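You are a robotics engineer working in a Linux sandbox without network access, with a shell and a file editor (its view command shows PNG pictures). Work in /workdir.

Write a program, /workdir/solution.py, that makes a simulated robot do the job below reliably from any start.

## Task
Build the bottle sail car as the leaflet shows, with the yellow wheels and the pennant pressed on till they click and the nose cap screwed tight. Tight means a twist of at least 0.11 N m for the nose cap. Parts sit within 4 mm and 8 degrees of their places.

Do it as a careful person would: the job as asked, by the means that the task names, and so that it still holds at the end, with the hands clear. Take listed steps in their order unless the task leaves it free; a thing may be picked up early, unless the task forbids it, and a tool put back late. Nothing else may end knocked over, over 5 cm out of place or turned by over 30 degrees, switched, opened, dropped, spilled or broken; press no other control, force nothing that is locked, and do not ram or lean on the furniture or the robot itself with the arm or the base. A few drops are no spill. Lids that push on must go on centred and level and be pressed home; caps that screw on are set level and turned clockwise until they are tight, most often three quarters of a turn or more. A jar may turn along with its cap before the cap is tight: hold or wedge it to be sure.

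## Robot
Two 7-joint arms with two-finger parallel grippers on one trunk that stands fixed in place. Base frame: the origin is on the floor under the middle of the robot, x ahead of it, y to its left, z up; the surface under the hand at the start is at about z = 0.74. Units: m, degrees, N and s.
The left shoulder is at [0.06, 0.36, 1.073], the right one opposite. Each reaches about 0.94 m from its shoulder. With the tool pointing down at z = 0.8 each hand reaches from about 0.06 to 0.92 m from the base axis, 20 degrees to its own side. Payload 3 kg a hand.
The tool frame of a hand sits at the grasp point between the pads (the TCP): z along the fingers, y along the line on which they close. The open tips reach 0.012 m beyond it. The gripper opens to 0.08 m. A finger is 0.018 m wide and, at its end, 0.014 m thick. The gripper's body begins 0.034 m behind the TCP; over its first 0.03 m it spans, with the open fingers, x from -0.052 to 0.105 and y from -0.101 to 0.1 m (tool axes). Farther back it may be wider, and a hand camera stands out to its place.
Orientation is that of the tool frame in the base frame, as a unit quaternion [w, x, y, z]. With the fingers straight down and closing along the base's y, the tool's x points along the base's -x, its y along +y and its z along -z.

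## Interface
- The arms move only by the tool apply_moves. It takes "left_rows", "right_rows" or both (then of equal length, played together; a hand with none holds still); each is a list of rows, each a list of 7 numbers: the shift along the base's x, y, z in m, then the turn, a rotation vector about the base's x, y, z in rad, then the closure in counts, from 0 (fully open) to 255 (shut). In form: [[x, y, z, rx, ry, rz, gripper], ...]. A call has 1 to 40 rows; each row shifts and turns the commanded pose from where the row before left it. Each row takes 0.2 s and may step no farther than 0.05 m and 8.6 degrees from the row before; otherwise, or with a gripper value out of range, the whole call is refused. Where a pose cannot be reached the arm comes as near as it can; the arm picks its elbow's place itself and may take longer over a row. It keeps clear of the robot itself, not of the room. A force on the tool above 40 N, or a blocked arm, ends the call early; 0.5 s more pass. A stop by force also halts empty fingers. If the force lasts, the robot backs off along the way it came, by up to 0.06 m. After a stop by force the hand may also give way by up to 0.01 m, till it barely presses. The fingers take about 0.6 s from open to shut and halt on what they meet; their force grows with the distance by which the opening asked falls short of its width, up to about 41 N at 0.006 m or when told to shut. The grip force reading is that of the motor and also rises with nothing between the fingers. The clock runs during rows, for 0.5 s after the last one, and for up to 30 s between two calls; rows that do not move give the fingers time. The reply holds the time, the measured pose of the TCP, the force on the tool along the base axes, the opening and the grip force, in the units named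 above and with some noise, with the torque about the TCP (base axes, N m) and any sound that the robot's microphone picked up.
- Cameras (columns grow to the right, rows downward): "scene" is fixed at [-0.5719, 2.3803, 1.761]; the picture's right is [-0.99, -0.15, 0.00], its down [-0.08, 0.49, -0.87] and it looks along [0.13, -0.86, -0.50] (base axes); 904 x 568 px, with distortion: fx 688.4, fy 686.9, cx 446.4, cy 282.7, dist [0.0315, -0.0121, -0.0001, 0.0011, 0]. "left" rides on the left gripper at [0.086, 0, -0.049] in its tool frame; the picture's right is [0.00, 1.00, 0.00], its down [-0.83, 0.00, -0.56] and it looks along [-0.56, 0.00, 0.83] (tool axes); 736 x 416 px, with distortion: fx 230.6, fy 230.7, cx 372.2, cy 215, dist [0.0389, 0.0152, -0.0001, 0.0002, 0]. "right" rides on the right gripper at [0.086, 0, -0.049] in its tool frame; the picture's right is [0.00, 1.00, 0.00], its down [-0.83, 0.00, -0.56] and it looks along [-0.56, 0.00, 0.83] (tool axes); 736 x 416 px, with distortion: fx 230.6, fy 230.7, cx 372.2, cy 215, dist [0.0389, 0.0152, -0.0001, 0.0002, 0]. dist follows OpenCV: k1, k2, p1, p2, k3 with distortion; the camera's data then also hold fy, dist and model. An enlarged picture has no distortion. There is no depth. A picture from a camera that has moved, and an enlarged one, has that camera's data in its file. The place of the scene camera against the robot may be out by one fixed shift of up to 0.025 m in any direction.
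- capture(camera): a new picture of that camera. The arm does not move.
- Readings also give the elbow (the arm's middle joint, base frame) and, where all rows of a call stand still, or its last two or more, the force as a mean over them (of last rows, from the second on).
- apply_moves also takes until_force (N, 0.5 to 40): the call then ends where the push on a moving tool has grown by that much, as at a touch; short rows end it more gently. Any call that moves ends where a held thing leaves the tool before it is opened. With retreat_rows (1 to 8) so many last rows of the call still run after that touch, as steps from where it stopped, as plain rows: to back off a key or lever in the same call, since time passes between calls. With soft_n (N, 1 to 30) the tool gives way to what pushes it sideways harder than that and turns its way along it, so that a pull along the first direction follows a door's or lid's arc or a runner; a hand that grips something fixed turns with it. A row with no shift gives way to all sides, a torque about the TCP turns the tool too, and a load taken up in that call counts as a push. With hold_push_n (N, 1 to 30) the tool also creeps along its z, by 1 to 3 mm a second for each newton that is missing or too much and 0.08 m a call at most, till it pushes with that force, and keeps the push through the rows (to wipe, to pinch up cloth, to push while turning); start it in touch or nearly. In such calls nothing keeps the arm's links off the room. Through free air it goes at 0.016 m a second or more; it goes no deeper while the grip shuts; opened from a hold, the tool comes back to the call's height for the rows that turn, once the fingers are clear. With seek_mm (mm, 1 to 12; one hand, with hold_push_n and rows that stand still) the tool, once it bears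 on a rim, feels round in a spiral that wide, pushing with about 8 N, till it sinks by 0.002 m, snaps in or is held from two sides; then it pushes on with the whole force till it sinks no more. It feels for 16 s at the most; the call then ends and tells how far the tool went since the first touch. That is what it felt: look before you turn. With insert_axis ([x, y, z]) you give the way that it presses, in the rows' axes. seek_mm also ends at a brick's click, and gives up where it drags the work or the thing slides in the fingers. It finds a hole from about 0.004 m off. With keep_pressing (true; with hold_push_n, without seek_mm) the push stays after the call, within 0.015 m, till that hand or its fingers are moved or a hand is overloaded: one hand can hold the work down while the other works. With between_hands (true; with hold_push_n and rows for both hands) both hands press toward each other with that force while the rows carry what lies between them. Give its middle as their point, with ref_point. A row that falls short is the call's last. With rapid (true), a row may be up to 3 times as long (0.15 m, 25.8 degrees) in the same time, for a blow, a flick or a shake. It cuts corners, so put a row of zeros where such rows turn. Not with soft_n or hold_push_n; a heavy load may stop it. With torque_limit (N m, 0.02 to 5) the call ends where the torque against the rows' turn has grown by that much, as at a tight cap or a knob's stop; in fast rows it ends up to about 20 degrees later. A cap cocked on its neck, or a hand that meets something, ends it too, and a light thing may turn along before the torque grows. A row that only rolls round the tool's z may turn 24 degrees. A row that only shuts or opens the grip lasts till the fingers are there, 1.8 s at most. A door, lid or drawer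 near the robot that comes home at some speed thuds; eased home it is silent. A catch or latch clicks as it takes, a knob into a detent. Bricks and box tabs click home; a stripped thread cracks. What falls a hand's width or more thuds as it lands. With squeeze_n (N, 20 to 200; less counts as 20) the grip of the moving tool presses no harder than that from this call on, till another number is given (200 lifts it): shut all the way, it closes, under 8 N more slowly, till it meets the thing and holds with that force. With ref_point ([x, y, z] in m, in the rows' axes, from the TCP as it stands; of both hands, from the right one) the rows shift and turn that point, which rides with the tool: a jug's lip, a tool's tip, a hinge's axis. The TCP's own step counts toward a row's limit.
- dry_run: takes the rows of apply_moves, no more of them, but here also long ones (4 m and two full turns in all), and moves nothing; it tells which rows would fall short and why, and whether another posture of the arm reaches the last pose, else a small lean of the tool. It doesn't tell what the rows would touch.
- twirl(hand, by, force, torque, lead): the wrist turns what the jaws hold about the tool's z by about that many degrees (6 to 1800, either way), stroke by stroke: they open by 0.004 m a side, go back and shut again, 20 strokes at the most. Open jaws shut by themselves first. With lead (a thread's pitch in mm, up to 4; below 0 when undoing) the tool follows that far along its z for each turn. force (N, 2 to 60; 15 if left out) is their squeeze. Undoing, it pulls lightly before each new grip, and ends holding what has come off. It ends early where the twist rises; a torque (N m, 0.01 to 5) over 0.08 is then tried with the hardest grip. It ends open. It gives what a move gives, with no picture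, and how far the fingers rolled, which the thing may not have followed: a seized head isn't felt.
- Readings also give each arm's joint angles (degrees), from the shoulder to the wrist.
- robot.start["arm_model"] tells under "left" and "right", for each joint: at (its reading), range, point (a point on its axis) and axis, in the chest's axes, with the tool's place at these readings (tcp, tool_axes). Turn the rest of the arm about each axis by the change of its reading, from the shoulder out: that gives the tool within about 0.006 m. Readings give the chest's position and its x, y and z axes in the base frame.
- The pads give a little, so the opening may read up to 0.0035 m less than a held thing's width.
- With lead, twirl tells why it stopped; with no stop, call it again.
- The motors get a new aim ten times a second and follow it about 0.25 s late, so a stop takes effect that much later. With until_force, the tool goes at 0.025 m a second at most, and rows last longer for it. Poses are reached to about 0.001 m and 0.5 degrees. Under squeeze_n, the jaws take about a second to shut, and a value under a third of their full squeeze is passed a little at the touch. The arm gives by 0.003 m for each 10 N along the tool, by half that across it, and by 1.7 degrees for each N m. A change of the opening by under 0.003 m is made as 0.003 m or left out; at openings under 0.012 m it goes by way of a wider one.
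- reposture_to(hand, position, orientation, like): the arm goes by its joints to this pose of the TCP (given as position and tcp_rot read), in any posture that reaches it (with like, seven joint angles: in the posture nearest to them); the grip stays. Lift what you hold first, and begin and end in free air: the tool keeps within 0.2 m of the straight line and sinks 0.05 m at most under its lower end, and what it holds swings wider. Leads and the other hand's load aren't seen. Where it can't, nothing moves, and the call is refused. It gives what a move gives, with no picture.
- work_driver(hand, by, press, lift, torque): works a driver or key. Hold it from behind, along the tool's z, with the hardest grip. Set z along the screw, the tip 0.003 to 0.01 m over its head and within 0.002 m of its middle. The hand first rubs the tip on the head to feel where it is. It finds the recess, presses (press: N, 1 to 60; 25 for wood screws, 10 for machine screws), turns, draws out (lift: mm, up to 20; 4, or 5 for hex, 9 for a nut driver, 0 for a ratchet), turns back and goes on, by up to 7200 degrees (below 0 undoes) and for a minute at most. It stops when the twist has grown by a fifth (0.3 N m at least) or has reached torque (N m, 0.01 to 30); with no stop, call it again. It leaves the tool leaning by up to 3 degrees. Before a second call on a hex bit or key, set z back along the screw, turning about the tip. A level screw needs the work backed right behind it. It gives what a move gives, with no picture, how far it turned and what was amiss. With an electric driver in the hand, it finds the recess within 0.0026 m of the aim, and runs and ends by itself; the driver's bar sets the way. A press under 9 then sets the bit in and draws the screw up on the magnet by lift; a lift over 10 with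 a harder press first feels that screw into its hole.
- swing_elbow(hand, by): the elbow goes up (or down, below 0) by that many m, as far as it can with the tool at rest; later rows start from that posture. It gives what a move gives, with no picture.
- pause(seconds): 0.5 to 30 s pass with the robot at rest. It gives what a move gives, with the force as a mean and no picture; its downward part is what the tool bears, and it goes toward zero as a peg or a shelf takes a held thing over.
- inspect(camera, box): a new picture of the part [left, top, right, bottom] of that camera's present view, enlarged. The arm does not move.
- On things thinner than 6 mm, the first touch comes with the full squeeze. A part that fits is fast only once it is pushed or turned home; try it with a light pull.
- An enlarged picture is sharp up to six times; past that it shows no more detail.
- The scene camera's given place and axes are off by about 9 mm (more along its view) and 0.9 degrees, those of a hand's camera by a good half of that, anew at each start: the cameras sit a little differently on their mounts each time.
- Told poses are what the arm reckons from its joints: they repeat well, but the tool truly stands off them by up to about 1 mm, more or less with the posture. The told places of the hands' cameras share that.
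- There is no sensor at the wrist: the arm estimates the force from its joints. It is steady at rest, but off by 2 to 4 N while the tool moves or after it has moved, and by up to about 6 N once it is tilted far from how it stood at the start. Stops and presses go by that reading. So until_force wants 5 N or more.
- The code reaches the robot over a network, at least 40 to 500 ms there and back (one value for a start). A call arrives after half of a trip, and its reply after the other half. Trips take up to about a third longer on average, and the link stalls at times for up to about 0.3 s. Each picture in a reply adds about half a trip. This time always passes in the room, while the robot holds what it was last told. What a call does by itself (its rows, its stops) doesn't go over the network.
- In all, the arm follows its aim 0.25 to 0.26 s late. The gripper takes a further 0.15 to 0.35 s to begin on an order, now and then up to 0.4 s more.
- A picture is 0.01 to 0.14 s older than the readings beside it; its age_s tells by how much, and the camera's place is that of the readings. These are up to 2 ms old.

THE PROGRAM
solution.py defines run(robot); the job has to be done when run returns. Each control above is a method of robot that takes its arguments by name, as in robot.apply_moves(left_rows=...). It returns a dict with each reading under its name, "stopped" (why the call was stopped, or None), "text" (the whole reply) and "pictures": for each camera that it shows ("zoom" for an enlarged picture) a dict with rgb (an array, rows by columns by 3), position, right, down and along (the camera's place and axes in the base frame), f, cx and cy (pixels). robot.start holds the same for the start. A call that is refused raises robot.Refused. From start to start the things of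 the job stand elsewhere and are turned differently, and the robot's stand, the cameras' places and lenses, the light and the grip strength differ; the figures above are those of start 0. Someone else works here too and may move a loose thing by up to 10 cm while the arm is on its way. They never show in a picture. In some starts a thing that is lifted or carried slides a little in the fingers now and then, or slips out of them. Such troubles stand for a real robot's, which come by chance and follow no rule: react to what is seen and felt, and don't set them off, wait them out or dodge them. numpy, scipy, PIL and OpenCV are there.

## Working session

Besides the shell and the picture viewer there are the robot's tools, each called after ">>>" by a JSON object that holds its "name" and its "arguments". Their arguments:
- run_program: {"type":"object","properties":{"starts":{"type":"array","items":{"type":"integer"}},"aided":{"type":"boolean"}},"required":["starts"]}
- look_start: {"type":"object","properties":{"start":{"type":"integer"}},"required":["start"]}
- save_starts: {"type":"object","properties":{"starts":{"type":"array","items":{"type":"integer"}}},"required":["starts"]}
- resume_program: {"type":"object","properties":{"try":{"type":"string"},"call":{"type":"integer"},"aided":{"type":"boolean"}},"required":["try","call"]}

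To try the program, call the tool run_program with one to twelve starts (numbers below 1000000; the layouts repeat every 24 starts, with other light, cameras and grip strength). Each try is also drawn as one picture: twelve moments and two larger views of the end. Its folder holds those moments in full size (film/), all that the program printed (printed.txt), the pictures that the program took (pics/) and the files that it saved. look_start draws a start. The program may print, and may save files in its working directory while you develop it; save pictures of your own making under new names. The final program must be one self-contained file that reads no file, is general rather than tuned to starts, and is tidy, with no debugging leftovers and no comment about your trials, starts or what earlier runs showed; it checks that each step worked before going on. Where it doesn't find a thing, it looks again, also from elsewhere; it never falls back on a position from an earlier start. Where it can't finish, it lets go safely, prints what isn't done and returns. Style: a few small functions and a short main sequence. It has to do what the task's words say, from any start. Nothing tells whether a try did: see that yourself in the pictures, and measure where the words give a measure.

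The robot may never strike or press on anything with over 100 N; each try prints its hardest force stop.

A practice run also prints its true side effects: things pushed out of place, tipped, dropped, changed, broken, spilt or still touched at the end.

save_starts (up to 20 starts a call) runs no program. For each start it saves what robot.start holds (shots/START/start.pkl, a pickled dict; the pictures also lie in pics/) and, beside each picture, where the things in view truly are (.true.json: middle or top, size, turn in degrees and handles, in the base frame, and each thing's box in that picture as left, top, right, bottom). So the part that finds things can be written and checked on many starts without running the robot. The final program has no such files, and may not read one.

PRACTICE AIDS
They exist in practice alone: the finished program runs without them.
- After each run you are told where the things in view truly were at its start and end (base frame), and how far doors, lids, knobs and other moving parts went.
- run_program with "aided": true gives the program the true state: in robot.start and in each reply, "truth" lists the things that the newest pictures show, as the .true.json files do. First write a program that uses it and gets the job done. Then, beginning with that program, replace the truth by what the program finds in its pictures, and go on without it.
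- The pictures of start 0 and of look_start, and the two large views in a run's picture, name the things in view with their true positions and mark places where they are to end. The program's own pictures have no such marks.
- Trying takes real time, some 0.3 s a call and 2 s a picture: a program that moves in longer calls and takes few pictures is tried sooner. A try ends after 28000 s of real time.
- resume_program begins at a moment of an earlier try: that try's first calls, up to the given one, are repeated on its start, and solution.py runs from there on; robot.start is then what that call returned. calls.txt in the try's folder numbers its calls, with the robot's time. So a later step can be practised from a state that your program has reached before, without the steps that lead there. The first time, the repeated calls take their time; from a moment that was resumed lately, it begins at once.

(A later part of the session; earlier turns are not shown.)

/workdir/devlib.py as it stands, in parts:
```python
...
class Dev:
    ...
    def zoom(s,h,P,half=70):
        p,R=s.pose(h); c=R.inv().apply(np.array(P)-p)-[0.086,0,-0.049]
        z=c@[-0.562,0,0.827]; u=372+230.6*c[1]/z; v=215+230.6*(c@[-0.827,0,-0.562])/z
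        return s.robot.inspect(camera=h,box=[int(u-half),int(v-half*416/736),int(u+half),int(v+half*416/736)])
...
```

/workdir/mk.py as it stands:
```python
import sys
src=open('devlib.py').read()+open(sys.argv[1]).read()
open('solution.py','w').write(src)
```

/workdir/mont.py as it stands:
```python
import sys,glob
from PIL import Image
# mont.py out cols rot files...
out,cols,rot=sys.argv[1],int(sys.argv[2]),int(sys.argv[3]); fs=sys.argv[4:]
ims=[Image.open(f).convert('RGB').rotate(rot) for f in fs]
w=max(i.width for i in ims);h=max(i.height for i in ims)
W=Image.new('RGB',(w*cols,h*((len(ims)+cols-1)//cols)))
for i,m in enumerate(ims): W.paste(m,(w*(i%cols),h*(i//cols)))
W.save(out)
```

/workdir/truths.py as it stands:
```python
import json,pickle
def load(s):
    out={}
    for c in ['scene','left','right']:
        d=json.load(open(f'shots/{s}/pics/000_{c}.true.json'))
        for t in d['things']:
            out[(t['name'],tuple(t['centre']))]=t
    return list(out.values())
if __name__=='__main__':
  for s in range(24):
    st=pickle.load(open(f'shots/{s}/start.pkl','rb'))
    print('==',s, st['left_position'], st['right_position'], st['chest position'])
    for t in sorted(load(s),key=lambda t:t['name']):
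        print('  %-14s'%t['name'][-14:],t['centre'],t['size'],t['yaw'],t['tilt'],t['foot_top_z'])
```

View /tmp/m.png

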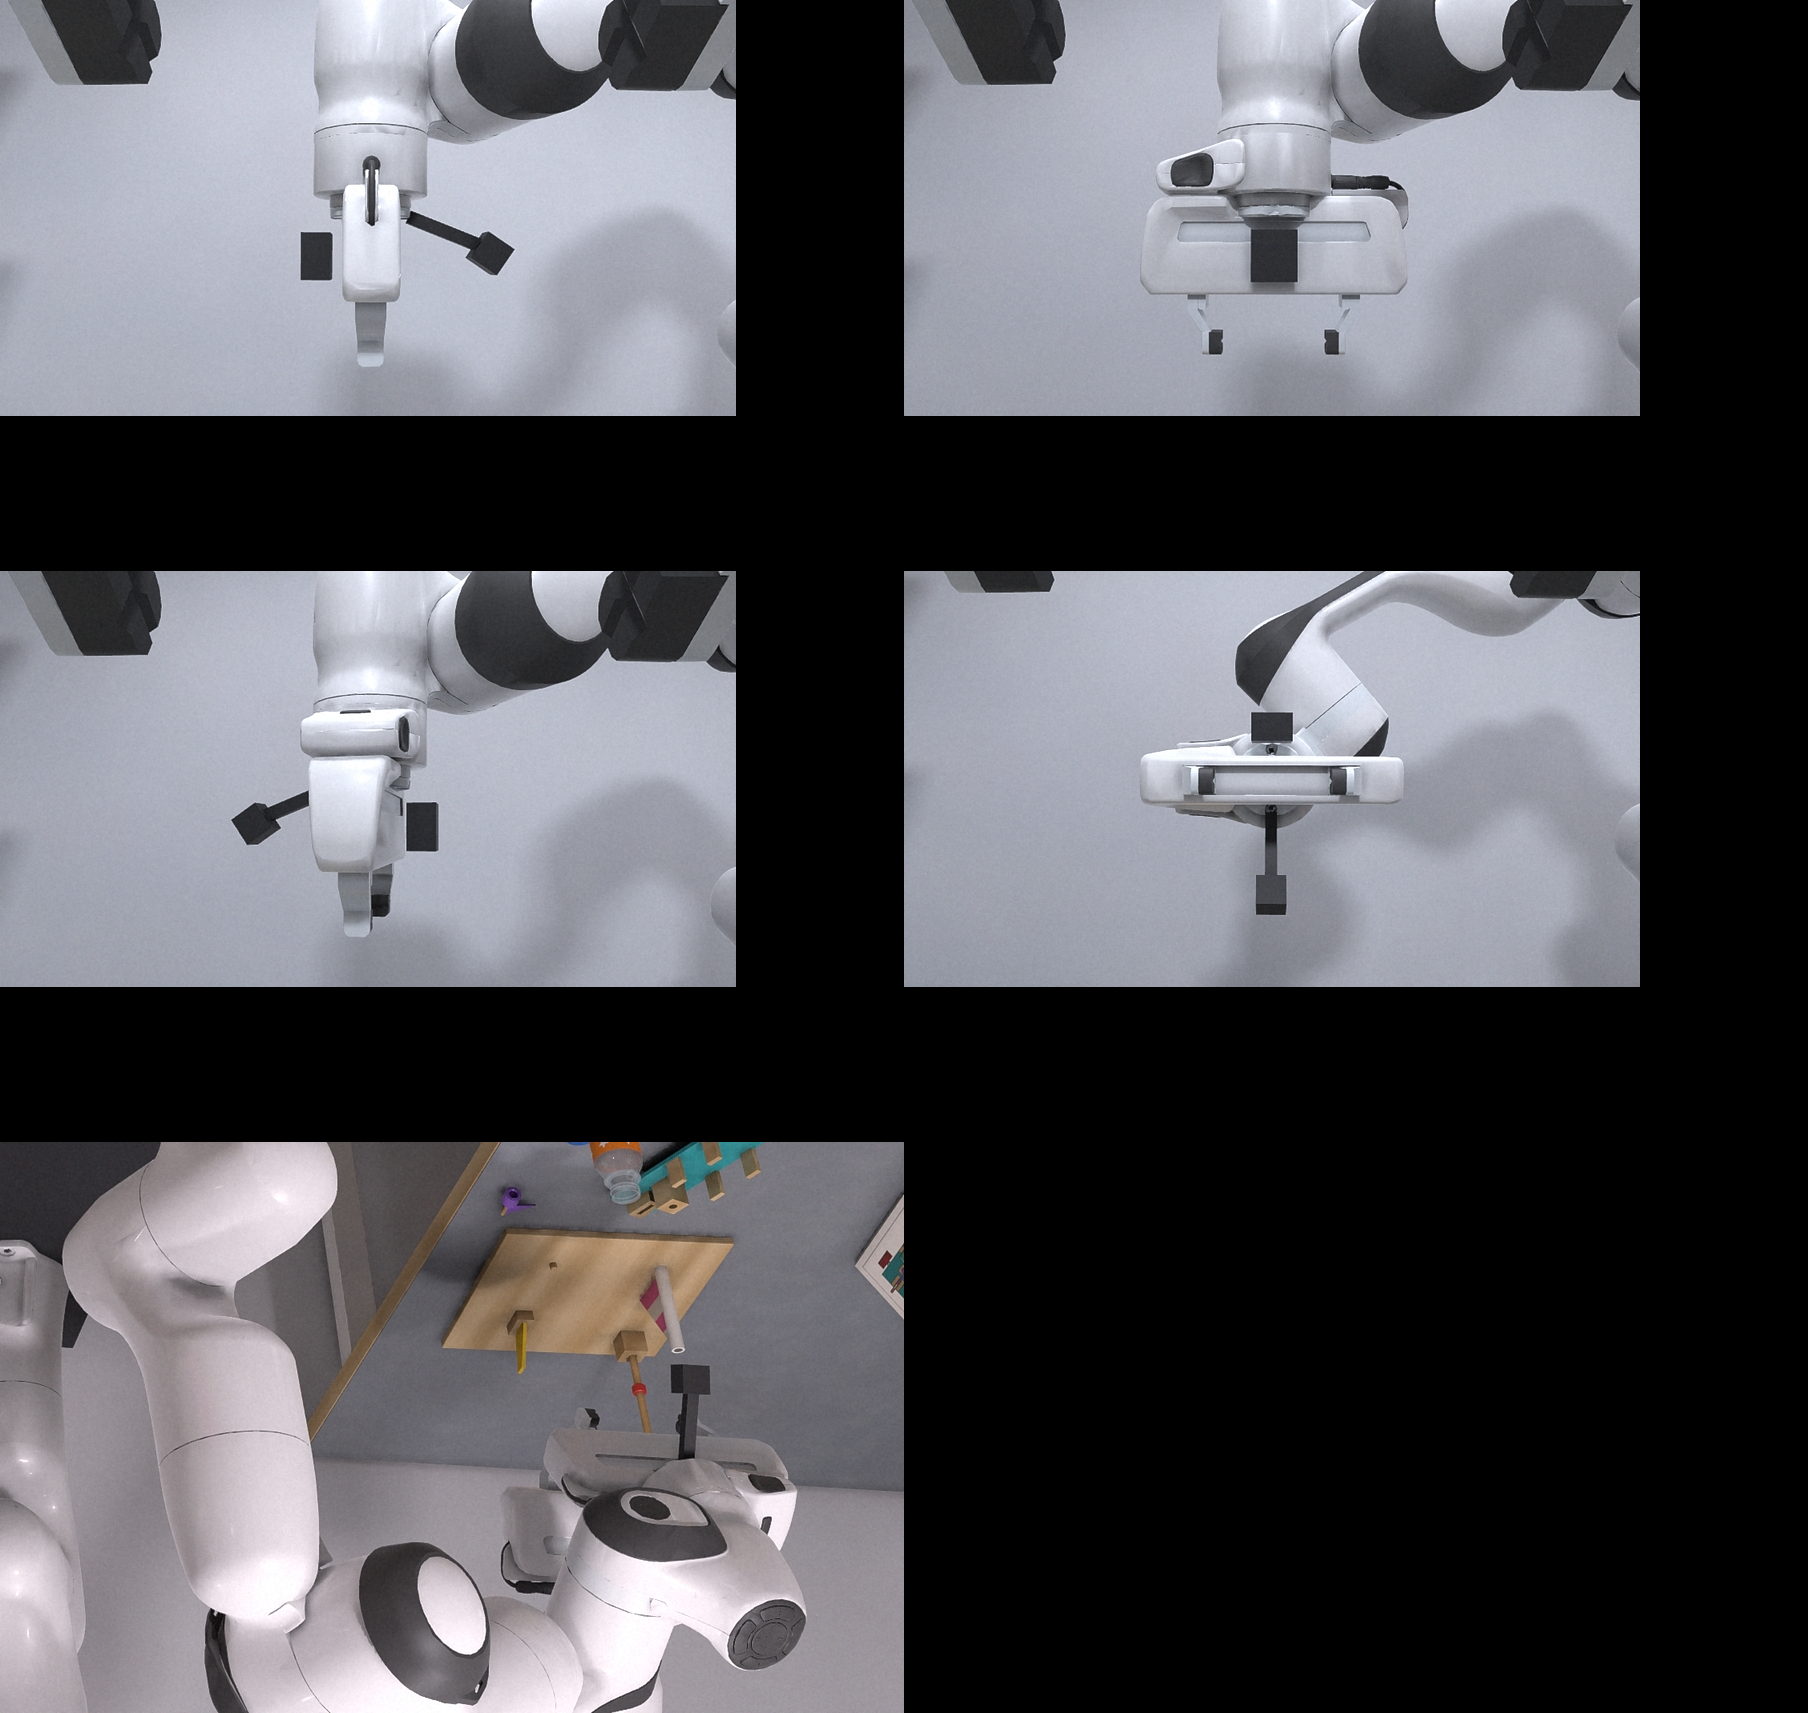

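```bash
cd /workdir
cat > /tmp/col.py <<'E'
import sys; sys.path.insert(0,'/workdir')
from truths import *
import numpy as np, cv2
import matplotlib
E
python3 /tmp/col.py 2>&1 | tail -1
python3 - <<'E'
import sys; sys.path.insert(0,'/workdir')
import json,pickle,numpy as np,cv2
from PIL import Image
tiles=[]
for s in range(24):
    st=pickle.load(open(f'/workdir/shots/{s}/start.pkl','rb'))
    im=np.hstack([st['pictures'][c]['rgb'][60:360,230:680] if c=='right' else st['pictures'][c]['rgb'][30:330,200:650] for c in ('right','left')])
    tiles.append(cv2.resize(im,(480,160),interpolation=cv2.INTER_AREA))
    if s<24: print(s,[ (st['pictures'][c]['f'],st['pictures'][c]['rgb'].shape[:2]) for c in ('left','right','scene')], st['pictures']['scene']['position'])
W=np.vstack([np.hstack(tiles[i*3:i*3+3]) for i in range(8)])
Image.fromarray(W).save('/tmp/m.png')
E
```

```text
ModuleNotFoundError: No module named 'matplotlib'
0 [(230.6, (416, 736)), (230.6, (416, 736)), (688.4, (568, 904))] [-0.5719  2.3803  1.761 ]
1 [(230.6, (416, 736)), (230.6, (416, 736)), (711.8, (568, 904))] [-0.4557  2.0547  2.058 ]
2 [(230.6, (416, 736)), (230.6, (416, 736)), (501.9, (568, 904))] [-0.5689  1.8067  1.7903]
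3 [(230.6, (416, 736)), (230.6, (416, 736)), (740.8, (568, 904))] [-0.5661  2.249   1.583 ]
4 [(230.6, (416, 736)), (230.6, (416, 736)), (586.1, (568, 904))] [ 0.1257 -0.6333  2.2403]
5 [(230.6, (416, 736)), (230.6, (416, 736)), (762.4, (568, 904))] [-1.2244  2.0607  1.207 ]
6 [(230.6, (416, 736)), (230.6, (416, 736)), (686.7, (568, 904))] [-0.4827  2.3762  1.4572]
7 [(230.6, (416, 736)), (230.6, (416, 736)), (449.6, (568, 904))] [-0.6506  1.7768  1.7515]
8 [(230.6, (416, 736)), (230.6, (416, 736)), (499.3, (568, 904))] [-0.0821  1.7577  2.0472]
9 [(230.6, (416, 736)), (230.6, (416, 736)), (673.3, (568, 904))] [-0.3195  2.0768  2.0673]
10 [(230.6, (416, 736)), (230.6, (416, 736)), (657.0, (568, 904))] [-0.3246  2.1892  1.9504]
11 [(230.6, (416, 736)), (230.6, (416, 736)), (760.4, (568, 904))] [-0.8992  2.1102  1.6025]
12 [(230.6, (416, 736)), (230.6, (416, 736)), (510.7, (568, 904))] [-0.0895  1.6134  2.1593]
13 [(230.6, (416, 736)), (230.6, (416, 736)), (740.1, (568, 904))] [-0.072   2.8108  1.333 ]
14 [(230.6, (416, 736)), (230.6, (416, 736)), (473.6, (568, 904))] [-0.5907  1.8583  1.7302]
15 [(230.6, (416, 736)), (230.6, (416, 736)), (762.4, (568, 904))] [-0.3863  2.5772  2.1465]
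16 [(230.6, (416, 736)), (230.6, (416, 736)), (642.5, (568, 904))] [-0.1583  2.0295  2.2972]
17 [(230.6, (416, 736)), (230.6, (416, 736)), (698.5, (568, 904))] [-0.619   2.3907  1.302 ]
18 [(230.6, (416, 736)), (230.6, (416, 736)), (385.4, (568, 904))] [-0.5847  1.5714  2.0617]
19 [(230.6, (416, 736)), (230.6, (416, 736)), (518.2, (568, 904))] [-0.0973  1.619   2.1336]
20 [(230.6, (416, 736)), (230.6, (416, 736)), (601.4, (568, 904))] [-0.7608  1.9314  1.3253]
21 [(230.6, (416, 736)), (230.6, (416, 736)), (561.0, (568, 904))] [ 0.1261 -0.5214  2.265 ]
22 [(230.6, (416, 736)), (230.6, (416, 736)), (532.2, (568, 904))] [-0.3056  1.693   1.9776]
23 [(230.6, (416, 736)), (230.6, (416, 736)), (762.4, (568, 904))] [-0.9215  2.2149  1.288 ]
```

View /tmp/m.png

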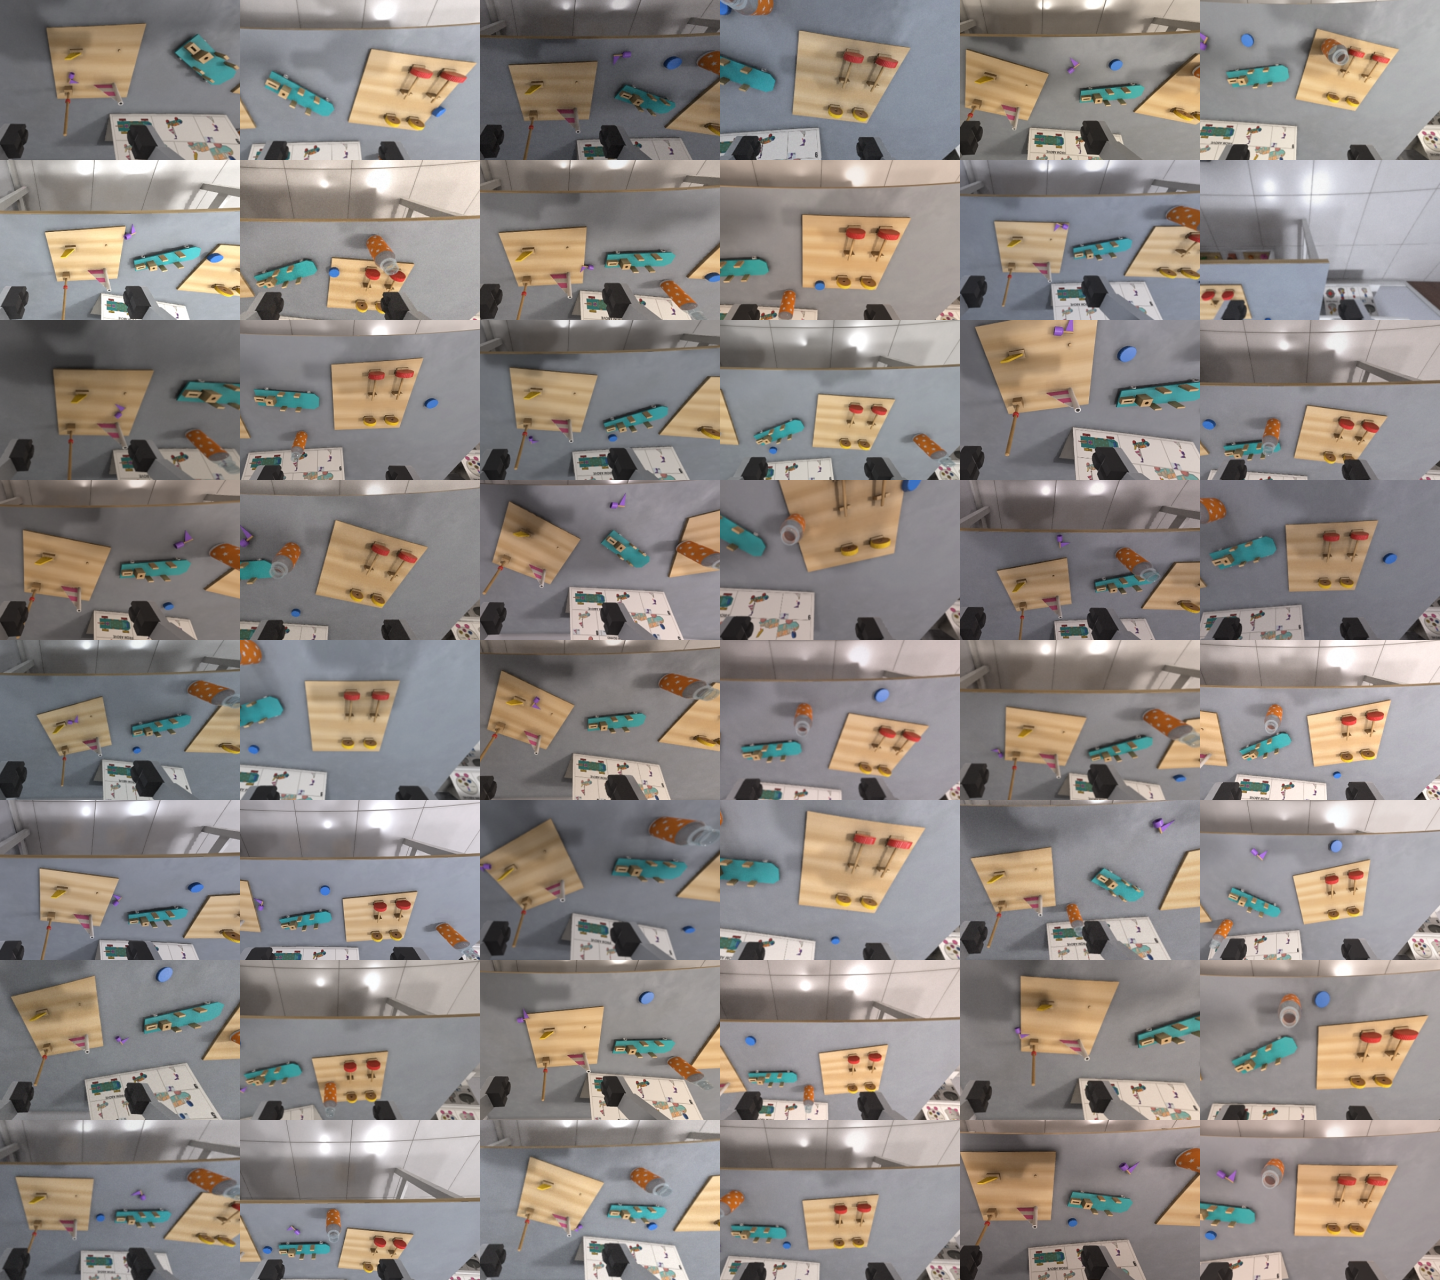

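```bash
mkdir -p /workdir/src; cd /workdir; cat > meas.py <<'E'
import json,numpy as np,cv2,glob
from PIL import Image
def load(f):
    d=json.load(open(f.replace('.png','.json'))); d['rgb']=np.array(Image.open(f).convert('RGB')); return d
def ray(d,u,v,rot=True):
    if rot: u,v=735-u,415-v
    r=np.array(d['along'])+np.array(d['right'])*(u-d['cx'])/d['f']+np.array(d['down'])*(v-d['cy'])/d['f']
    return np.array(d['position']),r
def onplane(d,u,v,p0,n,rot=True):
    o,r=ray(d,u,v,rot); n=np.array(n,float); return o+r*((np.array(p0)-o)@n)/(r@n)
E
python3 - <<'E'
from meas import *
from scipy.spatial.transform import Rotation as Rot
fs=sorted(glob.glob('runs/005_start1/pics/*zoom.png')); V=[load(f) for f in fs]
def hs(i,u,v):
    im=V[i]['rgb'][::-1,::-1]; c=im[v-3:v+4,u-3:u+4].reshape(-1,3).mean(0)
    h=cv2.cvtColor(np.float32(c/255).reshape(1,1,3),cv2.COLOR_RGB2HSV)[0,0]; return np.round(c),np.round(h,2)
for n,a in dict(table=(0,100,350),teal=(0,200,200),woodtop=(2,160,140),woodside=(2,220,260),board=(4,400,200),shaft=(4,228,200),red=(4,180,385),cork=(5,110,240),yel=(5,150,150),yel2=(5,560,150),fin=(8,400,170),pink=(9,330,190),white=(9,265,190),collar=(10,375,165),purple=(11,250,300),orange=(13,360,270),blue=(14,380,150),blueside=(14,380,270)).items(): print(n,*hs(*a))
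# rough dims
def loc(i,pts,p0,n,R=np.eye(3)):
    for u,v in pts: print('   ',(u,v),np.round((onplane(V[i],u,v,p0,n)-p0)@R*1000,1))
Rz=lambda a:Rot.from_euler('z',a,degrees=True).as_matrix()
print('fin');p0=np.array([0.621,-0.356,0.749]);loc(8,[(234,257),(441,257),(551,70),(433,71),(260,258),(394,258)],p0,Rz(-87)[:,1],Rz(-87))
print('finblock');loc(8,[(200,306),(452,306),(203,352),(452,352)],p0-[0.007,0,0],Rz(-87)[:,1],Rz(-87))
print('sail');p0=np.array([0.733,-0.253,0.749]);loc(9,[(974,64),(1028,64),(987,310),(1030,310),(1030,102),(1048,102),(1228,300),(1030,298),(1030,160),(1030,210),(1030,256)][0:0]+[(u-736,v) for u,v in [(974,64),(1028,64),(982,64),(1019,64),(987,310),(1030,310),(1030,102),(1048,102),(1228,300),(1030,298),(1030,160),(1030,210),(1030,256)]],p0,Rz(-87)[:,1],Rz(-87))
print('mast');p0=np.array([0.752,-0.371,0.749]);loc(10,[(363,5),(390,5),(352,144),(399,144),(352,162),(399,162),(364,233),(386,233),(361,233),(389,233)],p0,Rz(-87)[:,1],Rz(-87))
print('pennant');p0=np.array([0.543,-0.118,0.748]);loc(11,[(u-736,v-416) for u,v in [(937,650),(937,816),(1080,645),(1086,808),(1110,673),(1113,772),(1113,703),(1115,742),(1321,692),(1322,731),(1158,697),(1306,690)]],p0,[0,0,1],Rz(3))
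loc(11,[(1205-736,0)],p0-[0,0,0.0072],[0,0,1],Rz(3))
print('axle');p0=np.array([0.6825,0.319,0.77]);loc(4,[(u,v-832) for u,v in [(224,876),(247,876),(228,872),(203,1172),(229,1172),(118,1180),(304,1180),(116,1228)]],p0,[0,0,1],Rz(-98))
print('ywheel');p0=np.array([0.7985,0.303,0.77]);loc(5,[(u-736,v-832) for u,v in [(765,1080),(1003,1080),(776,1080),(989,1080),(858,1083),(909,1083),(867,1078),(902,1078)]],p0,Rz(-98)[:,1],Rz(-98))
print('bottle');p0=np.array([0.547,0.1,0.74]);loc(13,[(u-736,v-832) for u,v in [(1050,1020),(1171,1020),(1054,1195),(1162,1195),(1075,930),(1151,930),(1065,975),(1159,975),(1078,960),(1146,960),(1083,930),(1143,930)]],p0,Rz(-20)[:,1],Rz(-20))
import truths
for s in (1,2,9,10):
    T=truths.load(s)
    for b,names in (('first',('wheel axle','cap wheel')),('second',('sail mast','striped sail','tail fin'))):
        B=[t for t in T if b in t['name']][0]
        print(s,b,[(t['name'][-4:],list(np.round((np.array(t['centre'])-B['centre'])@Rz(B['yaw'])*1000)[:2].astype(int).tolist())) for t in T if t['name'] in names])
E
```

```text
table [167. 177. 192.] [2.1701e+02 1.3000e-01 7.5000e-01]
teal [ 68. 164. 175.] [186.16   0.61   0.69]
woodtop [217. 186. 142.] [34.98  0.35  0.85]
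woodside [127. 118.  95.] [43.67  0.25  0.5 ]
board [190. 166. 133.] [35.55  0.3   0.74]
shaft [166. 136.  97.] [33.98  0.41  0.65]
red [230.  93.  95.] [359.18   0.59   0.9 ]
cork [137. 102.  67.] [29.81  0.51  0.54]
yel [219. 186.  49.] [48.36  0.77  0.86]
yel2 [137. 117.  44.] [46.61  0.68  0.54]
fin [108.  83.  19.] [42.92  0.83  0.42]
pink [117.  51.  75.] [338.25   0.57   0.46]
white [121. 112. 107.] [20.88  0.12  0.47]
collar [100.  31.  22.] [6.56 0.78 0.39]
purple [100.  65. 134.] [270.4    0.52   0.53]
orange [125.  66.  22.] [26.01  0.83  0.49]
blue [ 50.  91. 155.] [216.81   0.68   0.61]
blueside [19. 42. 77.] [216.65   0.75   0.3 ]
fin
    (234, 257) [-17.7  -0.   17.8]
    (441, 257) [11.4 -0.  17.7]
    (551, 70) [24.  -0.  53.2]
    (433, 71) [ 9.1  0.  53.1]
    (260, 258) [-14.1   0.   17.6]
    (394, 258) [ 4.8 -0.  17.5]
finblock
    (200, 306) [-21.4   0.   16.7]
    (452, 306) [12.9  0.  16.5]
    (203, 352) [-21.7  -0.    6.6]
    (452, 352) [13.2  0.   6.4]
sail
    (238, 64) [-30.   -0.   95.5]
    (292, 64) [-17.3  -0.   95.5]
    (246, 64) [-28.1  -0.   95.5]
    (283, 64) [-19.5  -0.   95.5]
    (251, 310) [-33.6   0.    2.6]
    (294, 310) [-21.   -0.    2.6]
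    (294, 102) [-17.4  -0.   83.7]
    (312, 102) [-13.1  -0.   83.7]
    (492, 300) [37.   0.   7.1]
    (294, 298) [-20.7  -0.    8.2]
    (294, 160) [-18.3  -0.   64.2]
    (294, 210) [-19.1   0.   45.6]
    (294, 256) [-19.9   0.   26.9]
mast
    (363, 5) [ -0.4   0.  123.6]
    (390, 5) [  7.   -0.  123.6]
    (352, 144) [-3.8 -0.  71.9]
    (399, 144) [10.5 -0.  71.9]
    (352, 162) [-3.8 -0.  64.3]
    (399, 162) [10.7 -0.  64.2]
    (364, 233) [-0.2 -0.  31.5]
    (386, 233) [ 7.1  0.  31.5]
    (361, 233) [-1.1 -0.  31.5]
    (389, 233) [ 8.1 -0.  31.5]
pennant
    (201, 234) [-1.3 16.4  0. ]
    (201, 400) [-16.9  16.6   0. ]
    (344, 229) [-1.6  1.5  0. ]
    (350, 392) [-16.9   1.6   0. ]
    (374, 257) [-4.4 -1.5  0. ]
    (377, 356) [-13.8  -1.3   0. ]
    (377, 287) [-7.3 -1.6  0. ]
    (379, 326) [-11.   -1.6   0. ]
    (585, 276) [ -7.3 -23.1   0. ]
    (586, 315) [-11.  -22.8   0. ]
    (422, 281) [-7.  -6.3  0. ]
    (570, 274) [ -7.1 -21.6   0. ]
    (469, 0) [ 22.5 -14.    0. ]
axle
    (224, 44) [-36.8  40.    0. ]
    (247, 44) [-30.9  40.    0. ]
    (228, 40) [-35.9  41.    0. ]
    (203, 340) [-37.2 -29.1   0. ]
    (229, 340) [-31.2 -29.1   0. ]
    (118, 348) [-56.7 -30.8   0. ]
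    (304, 348) [-13.9 -30.7   0. ]
    (116, 396) [-56.  -40.5   0. ]
ywheel
    (29, 248) [-55.3  -0.    0.9]
    (267, 248) [-13.8   0.    0.7]
    (40, 248) [-53.3  -0.    0.9]
    (253, 248) [-16.2   0.    0.7]
    (122, 251) [-39.2   0.   -0.1]
    (173, 251) [-30.3  -0.   -0.1]
    (131, 246) [-37.4   0.    1.4]
    (166, 246) [-31.3  -0.    1.4]
bottle
    (314, 188) [-17.6  -0.   89. ]
    (435, 188) [25.   0.  89.4]
    (318, 363) [-17.6  -0.    4.1]
    (426, 363) [25.3 -0.   4.4]
    (339, 98) [ -8.6  -0.  125.5]
    (415, 98) [ 16.7  -0.  125.8]
    (329, 143) [-12.1  -0.  107.8]
    (423, 143) [ 20.    0.  108.1]
    (342, 128) [ -7.6  -0.  113.9]
    (410, 128) [ 15.4  -0.  114.1]
    (347, 98) [ -5.9  -0.  125.6]
    (407, 98) [ 14.    0.  125.8]
1 first [('axle', [-75, -53]), ('axle', [-1, -54]), ('heel', [-76, 70]), ('heel', [-2, 69])]
1 second [('mast', [80, 73]), ('sail', [-39, 60]), (' fin', [58, -55])]
2 first [('axle', [-75, -52]), ('axle', [0, -52]), ('heel', [-76, 71]), ('heel', [-1, 71])]
2 second [('mast', [81, 72]), ('sail', [-38, 60]), (' fin', [58, -56])]
9 first [('axle', [-75, -54]), ('axle', [0, -53]), ('heel', [-77, 69]), ('heel', [-1, 70])]
9 second [('mast', [81, 73]), ('sail', [-38, 60]), (' fin', [59, -55])]
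10 first [('axle', [-74, -54]), ('axle', [0, -53]), ('heel', [-76, 70]), ('heel', [-1, 70])]
10 second [('mast', [80, 75]), ('sail', [-40, 59]), (' fin', [59, -55])]
```

```bash
cd /workdir; cat > src/a_geometry.py <<'E'
"""Builds the bottle sail car of the leaflet with two arms.

Lengths are in mm and angles in degrees; a pose is a 4 x 4 matrix. Every part has a
model made of convex solids. The models are fitted to the hand cameras' pictures to
find the parts, and they are what the arms keep clear of.
"""
import itertools

import cv2
import numpy as np
from scipy.optimize import least_squares
from scipy.spatial import ConvexHull
from scipy.spatial.transform import Rotation


class Trouble(Exception):
    """A step did not go as planned."""


# ---------------------------------------------------------------- poses

def shift(x=0.0, y=0.0, z=0.0):
    pose = np.eye(4)
    pose[:3, 3] = x, y, z
    return pose


def screw(motion):
    """The pose made of a shift (first three numbers) and a rotation vector (last three)."""
    pose = shift(*motion[:3])
    pose[:3, :3] = cv2.Rodrigues(np.radians(np.array(motion[3:], float)))[0]
    return pose


def turn(x=0.0, y=0.0, z=0.0):
    return screw([0, 0, 0, x, y, z])


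def inv(pose):
    return np.linalg.inv(pose)


def place_of(pose):
    return pose[..., :3, 3]


def moved(pose, points):
    return np.asarray(points, float) @ pose[:3, :3].T + pose[:3, 3]


def unit(vector):
    return np.asarray(vector, float) / np.linalg.norm(vector)


def step_between(start, end):
    """The shift and the rotation vector, in base axes, that lead from one pose to another."""
    rotation = Rotation.from_matrix(end[:3, :3] @ start[:3, :3].T).as_rotvec(degrees=True)
    return np.r_[place_of(end) - place_of(start), rotation]


def gap_between(start, end):
    """How far apart two poses are: distance and angle."""
    return np.linalg.norm(step_between(start, end).reshape(2, 3), axis=1)


def stepped(pose, step):
    return shift(*place_of(pose)) @ screw(step) @ shift(*-place_of(pose)) @ pose


def line(start, end, length=45.0, angle=8.0):
    """Evenly spaced poses after start, up to end."""
    count = max(1, int(np.ceil(max(gap_between(start, end) / (length, angle)))))
    return [stepped(start, step_between(start, end) * (i + 1) / count) for i in range(count)]


def swung(pose, axis, direction, pivot=None):
    """The pose turned the shortest way, so that its own axis points along a direction."""
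    rotation = Rotation.align_vectors([direction], [pose[:3, :3] @ axis])[0]
    about = shift(*(place_of(pose) if pivot is None else pivot))
    return about @ turn(*rotation.as_rotvec(degrees=True)) @ inv(about) @ pose


def heading(vector):
    return np.degrees(np.arctan2(vector[1], vector[0]))


def angle_between(a, b):
    return np.degrees(np.arccos(np.clip(unit(a) @ unit(b), -1, 1)))


X, Y, Z = np.eye(3)
DOWN = turn(y=180)


# ---------------------------------------------------------------- shapes

class Solid:
    """A convex body of one colour."""

    def __init__(self, corners, colour=None, pose=np.eye(4)):
        self.corners, self.colour = moved(pose, corners), colour
        self.hull = ConvexHull(self.corners)
        self.planes = np.unique(self.hull.equations.round(5), axis=0)

    def skin(self, spacing):
        """Points spread over the surface."""
        points = []
        for a, b, c in self.corners[self.hull.simplices]:
            n = int(max(np.linalg.norm([b - a, c - a, c - b], axis=1)) / spacing) + 1
            i, j = np.triu_indices(n + 1)
            points.append(a + np.outer(i / n, b - a) + np.outer((j - i) / n, c - a))
        points = np.vstack(points)
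        return points[np.unique((points / spacing).round(), axis=0, return_index=True)[1]]

    def distance(self, points):
        """How far the points lie outside (never more than they truly do)."""
        return (points @ self.planes[:, :3].T + self.planes[:, 3]).max(axis=-1)

    def hides(self, eye, points):
        """Which of the points lie behind this solid, seen from the eye."""
        at_eye = self.planes[:, :3] @ eye + self.planes[:, 3] + 0.2
        slope = (points - eye) @ self.planes[:, :3].T + 1e-9
        crossing = -at_eye / slope
        enters = np.where(slope < 0, crossing, 0).max(axis=1)
        return enters < np.where(slope > 0, crossing, 1).min(axis=1).clip(max=1)


def box(xs, ys, zs, colour=None, pose=np.eye(4)):
    return Solid(list(itertools.product(xs, ys, zs)), colour, pose)


def slab(outline, zs, colour=None, pose=np.eye(4)):
    return Solid([(x, y, z) for x, y in outline for z in zs], colour, pose)


def lathe(profile, colour=None, pose=np.eye(4), sides=32):
    """A body turned about z from a profile of (radius, z) pairs."""
    angles = np.linspace(0, 2 * np.pi, sides, endpoint=False)
    return Solid([(r * np.cos(a), r * np.sin(a), z) for r, z in profile for a in angles], colour, pose)


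def rod(radius, z0, z1, colour=None, pose=np.eye(4), sides=32):
    return lathe([(radius, z0), (radius, z1)], colour, pose, sides)
E
cat > src/c_vision.py <<'E'


# ---------------------------------------------------------------- seeing

# colour: hue, the hue's half range, least and greatest saturation
COLOURS = {"teal": (184, 20, 0.3, 2), "wood": (34, 14, 0.2, 0.62), "red": (0, 13, 0.4, 2),
           "yellow": (48, 9, 0.56, 2), "pink": (338, 14, 0.35, 2), "purple": (272, 22, 0.25, 2),
           "orange": (23, 10, 0.66, 2), "blue": (216, 15, 0.32, 2), "white": (0, 999, -1, 0.17)}
TABLE_TINT = np.array([0.95, 1.0, 1.08])


def likeness(rgb, colour):
    """How well pixels match a colour, from 0 to 1. "dark" and "bright" are judged along each row."""
    hue, saturation, value = cv2.split(cv2.cvtColor(rgb, cv2.COLOR_RGB2HSV))
    if colour in ("dark", "bright"):
        low, high = value.min(axis=1, keepdims=True), value.max(axis=1, keepdims=True)
        return (high - value if colour == "dark" else value - low) / (high - low + 0.03)
    if colour not in COLOURS:
        return np.full_like(value, 0.5)
    middle, half, least, greatest = COLOURS[colour]
    margins = [(half - np.abs((hue - middle + 180) % 360 - 180)) / 6, (saturation - least) / 0.1,
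               (greatest - saturation) / 0.1, (value - 0.07) / 0.04]
    return np.prod(np.clip(np.add(margins, 0.5), 0, 1), axis=0)


class View:
    """A picture without distortion, its camera, and the solids that may block the view."""

    def __init__(self, picture, mount=np.eye(4), gains=np.ones(3), blockers=()):
        self.rgb = (picture["rgb"] * gains / 255).astype(np.float32)
        self.told = shift(*1000 * np.array(picture["position"]))
        self.told[:3, :3] = Rotation.from_matrix(
            np.c_[picture["right"], picture["down"], picture["along"]]).as_matrix()
        self.camera = self.told @ mount
        self.f, self.centre = picture["f"], np.array([picture["cx"], picture["cy"]])
        self.blockers = list(blockers)
        self.masks = {}

    def pixels(self, points, camera=None):
        local = moved(inv(self.camera if camera is None else camera), points)
        return self.f * local[..., :2] / local[..., 2:].clip(min=5) + self.centre

    def scale(self, points):
        """Pixels to the mm at these points."""
        return self.f / moved(inv(self.camera), points)[..., 2].clip(min=5)

    def ray(self, pixel):
        return self.camera[:3, :3] @ np.r_[(np.array(pixel) - self.centre) / self.f, 1]

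    def at_height(self, pixel, z):
        eye, ray = place_of(self.camera), self.ray(pixel)
        return eye + ray * (z - eye[2]) / min(ray[2], -1e-3)

    def within(self, pixels, border=0):
        return ((pixels > border) & (pixels < np.array(self.rgb.shape[1::-1]) - 1 - border)).all(axis=-1)

    def mask(self, colour):
        if colour not in self.masks:
            self.masks[colour] = likeness(self.rgb, colour)
        return self.masks[colour]

    def hidden(self, points, bodies):
        """Which of the points lie behind one of the bodies, given as (solid, pose)."""
        hidden = np.zeros(len(points), bool)
        pixels = self.pixels(points)
        for solid, pose in bodies:
            spread = self.pixels(moved(pose, solid.corners))
            near = ((pixels > spread.min(axis=0)) & (pixels < spread.max(axis=0))).all(axis=1) & ~hidden
            if near.any():
                back = inv(pose)
                hidden[near] = solid.hides(moved(back, place_of(self.camera)), moved(back, points[near]))
        return hidden


def outline(view, solid, pose):
    """Points on a solid's outline in a view (in its own frame), and the outward normals there."""
    pixels = view.pixels(moved(pose, solid.corners))
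    ring = cv2.convexHull(pixels.astype(np.float32), returnPoints=False)[:, 0]
    ring = np.r_[ring, ring[0]]
    sides = np.diff(pixels[ring], axis=0)
    lengths = np.linalg.norm(sides, axis=1) + 1e-9
    ends = np.cumsum(lengths)
    along = np.linspace(0, ends[-1], int(np.clip(ends[-1] / 5, 12, 200)), endpoint=False) + 0.01
    side = np.searchsorted(ends, along).clip(max=len(ends) - 1)
    rest = ((ends[side] - along) / lengths[side])[:, None]
    points = solid.corners[ring[side]] * rest + solid.corners[ring[side + 1]] * (1 - rest)
    return points, sides[side][:, ::-1] * (1, -1) / lengths[side, None]


def find_edges(view, pixels, normals, colour, reach):
    """The likeliest edge of that colour along each normal, within reach pixels: offset and strength."""
    stride = max(1.0, reach / 24)
    offsets = np.arange(-int(reach / stride) - 4, int(reach / stride) + 5) * stride
    grid = pixels[:, None] + offsets[:, None] * normals[:, None]
    tangents = normals[:, None, ::-1] * (1, -1)
    rows = sum(cv2.remap(view.rgb, (grid + k * tangents).astype(np.float32), None, cv2.INTER_LINEAR,
                         borderMode=cv2.BORDER_REPLICATE) for k in (-1.5, 0, 1.5)) / 3
    like, tone = likeness(rows, colour), np.sqrt(rows)
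    slope = np.linalg.norm(tone[:, 5:-3] - tone[:, 3:-5], axis=2)
    inside = np.maximum(like[:, :-8], like[:, 2:-6])
    outside = np.minimum(like[:, 8:], like[:, 6:-2])
    strength = slope / (slope + 0.06) * (0.12 + inside) * (1.2 - outside) / 1.34
    peaks = (slope[:, 1:-1] >= slope[:, :-2]) & (slope[:, 1:-1] >= slope[:, 2:])
    offsets = offsets[5:-5]
    best = (strength[:, 1:-1] * peaks * np.exp(-0.7 * (offsets / reach) ** 2)).argmax(axis=1)
    index = np.arange(len(best))
    before, peak, after = (slope[index, best + k] for k in range(3))
    fraction = np.clip(0.5 * (after - before) / (2 * peak - before - after + 1e-6), -0.5, 0.5)
    return offsets[best] + fraction * stride, strength[index, best + 1] * peaks[index, best]


class Match:
    """The visible outline of a shape in a view, paired with the edges found within reach (mm) of it."""

    def __init__(self, view, shape, pose, reach, others=()):
        solids = [solid for solid in shape if solid.colour]
        points, normals = zip(*(outline(view, solid, pose) for solid in solids))
        colours = np.repeat([solid.colour for solid in solids], [len(p) for p in points])
        points, normals = np.vstack(points), np.vstack(normals)
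        world = moved(pose, points)
        seen = view.within(view.pixels(world), 6)
        if seen.any():
            bodies = [(solid, pose) for solid in shape] + view.blockers + list(others)
            seen[seen] = ~view.hidden(world[seen], bodies)
        self.view, self.points, self.normals, self.colours = view, points[seen], normals[seen], colours[seen]
        self.scale = float(np.median(view.scale(world)))
        pixels = view.pixels(world[seen])
        self.offsets, self.strengths = np.zeros((2, len(pixels)))
        for colour in set(self.colours):
            some = self.colours == colour
            self.offsets[some], self.strengths[some] = find_edges(
                view, pixels[some], self.normals[some], colour, max(3.0, reach * self.scale))
        self.found = pixels + self.offsets[:, None] * self.normals
        self.slack = max(0.5, 0.2 * self.scale, 0.3 * reach * self.scale)

    def misses(self, pose, camera=None):
        """Weighted distances from the outline to the edges; far ones count for little."""
        away = self.view.pixels(moved(pose, self.points), camera) - self.found
        away = (away * self.normals).sum(axis=1) / self.slack
        weights = 120 * self.strengths / max(len(away), 60)
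        return np.sign(away) * np.sqrt(weights * np.log1p(away ** 2))


def agreement(matches, colour):
    """The share of the outline in that colour that lies on an edge, and how many points were judged."""
    hits = np.concatenate([((np.abs(m.offsets) < max(1.2, 0.6 * m.scale)) & (m.strengths > 0.2))[m.colours == colour]
                           for m in matches])
    return (hits.mean() if len(hits) else 0.0), len(hits)


def fit(shape, pose, views, about, spread, reach, others=()):
    """The pose at which a shape fits the views best, and its matches there.

    spread says by how much it may be expected to shift and turn along the axes of the frame about.
    """
    def posed(motion):
        return about @ screw(motion * spread) @ inv(about) @ pose

    motion = np.zeros(6)
    for share in (1, 1, 0.6, 0.35, 0.2, 0.1, 0):
        matches = [Match(view, shape, posed(motion), max(1.0, reach * share), others) for view in views]
        if share:
            motion = least_squares(lambda m: np.concatenate([m] + [each.misses(posed(m)) for each in matches]),
                                   motion, max_nfev=12).x
    return posed(motion), matches
E
cat > src/b_parts.py <<'E'
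UPRIGHT = turn(x=90)
ACROSS = turn(x=-90)
def chassis_shape(d):
    hw=d['hw']; 
    deck=[(-100,-d['nw']),(-d['cx'],-hw),(100,-hw),(100,hw),(-d['cx'],hw),(-100,d['nw'])]
    return deck
E
cat > dims1.py <<'E'
exec(open('src/a_geometry.py').read()+open('src/c_vision.py').read())
from meas import load
import glob
from PIL import Image
def draw(view,matches,scale=1):
    im=(np.clip(view.rgb,0,1)*255).astype(np.uint8).copy()
    for m,pose in matches:
        px=view.pixels(moved(pose,m.points))
        for p,o,s in zip(px,m.offsets,m.strengths):
            ok=abs(o)<max(1.2,0.6*m.scale)
            cv2.circle(im,tuple((p*16).round().astype(int)),16,(0,255,0) if ok and s>0.2 else (255,255,0) if ok else (255,0,0),-1,cv2.LINE_AA,4)
    return im
def chassis(d):
    hw=d['hw']
    deck=[(-100,-d['nw']),(-d['cx'],-hw),(100,-hw),(100,hw),(-d['cx'],hw),(-100,d['nw'])]
    S=[slab(deck,(d['d0'],d['d1']),'teal')]
    for x in (d['p1'],d['p2']):
        for s in (-1,1): S.append(box((x-d['pl'],x+d['pl']),(s*d['pi'],s*d['po']),(d['d1'],d['pz']),'wood'))
    S.append(box((d['mx']-d['mw'],d['mx']+d['mw']),(-d['mw'],d['mw']),(d['d1'],d['mz']),'wood'))
    S.append(box((d['fx']-d['fl'],d['fx']+d['fl']),(-d['fw'],d['fw']),(d['d1'],d['fz']),'wood'))
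    S.append(rod(d['hr'],d['mz'],d['mz']+0.05,'dark',shift(d['mx'])))
    S.append(box((d['fx']-d['sl'],d['fx']+d['sl']),(-d['sw'],d['sw']),(d['fz'],d['fz']+0.05),'dark'))
    for x in (-d['ax'],d['ax']):
        S.append(rod(d['sr'],-d['sy'],d['sy'],'white',shift(x)@turn(x=90)))
    return S
D=dict(hw=28,nw=16,cx=84,d0=5.5,d1=9.5,p1=-34,p2=14,pl=8,pi=22.5,po=28,pz=34,mx=49,mw=11,mz=37.5,fx=83.5,fl=15.5,fw=8,fz=21.5,hr=4.1,sl=10,sw=2.5,ax=66,sr=5.5,sy=30)
if __name__=='__main__':
    V=[View(load(f)) for f in sorted(glob.glob('runs/005_start1/pics/*zoom.png'))[:4]]
    S=chassis(D); T0=shift(685,2,745.5)@turn(z=-112)
    import time; ims=[]
    for v in V:
        t=time.time(); T,ms=fit(S,T0,[v],T0,np.array([10,10,10,3,3,10]),10); print(np.round(step_between(T0,T),1),agreement(ms,'teal'),agreement(ms,'wood'),time.time()-t)
        ims.append(draw(v,[(ms[0],T)]))
    Image.fromarray(np.vstack([np.hstack(ims[:2]),np.hstack(ims[2:])])).save('/tmp/m.png')
E
python3 dims1.py
```

```text
[-1.6 -2.3 -2.   0.2 -0.1 -0.1] (np.float64(0.8932584269662921), 178) (np.float64(0.9022222222222223), 225) 0.22244048118591309
[-1.7 -2.2 -2.7 -0.5  0.  -0.2] (np.float64(0.8255813953488372), 86) (np.float64(0.9183673469387755), 343) 0.23814058303833008
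[ 0.6 -3.3 -1.9 -0.8 -1.8  1. ] (np.float64(0.5161290322580645), 31) (np.float64(0.7353760445682451), 359) 0.23784923553466797
[-0.8 -2.5 -0.8  0.4  0.7 -0.1] (np.float64(0.989247311827957), 93) (np.float64(0.791907514450867), 173) 0.17210054397583008
```

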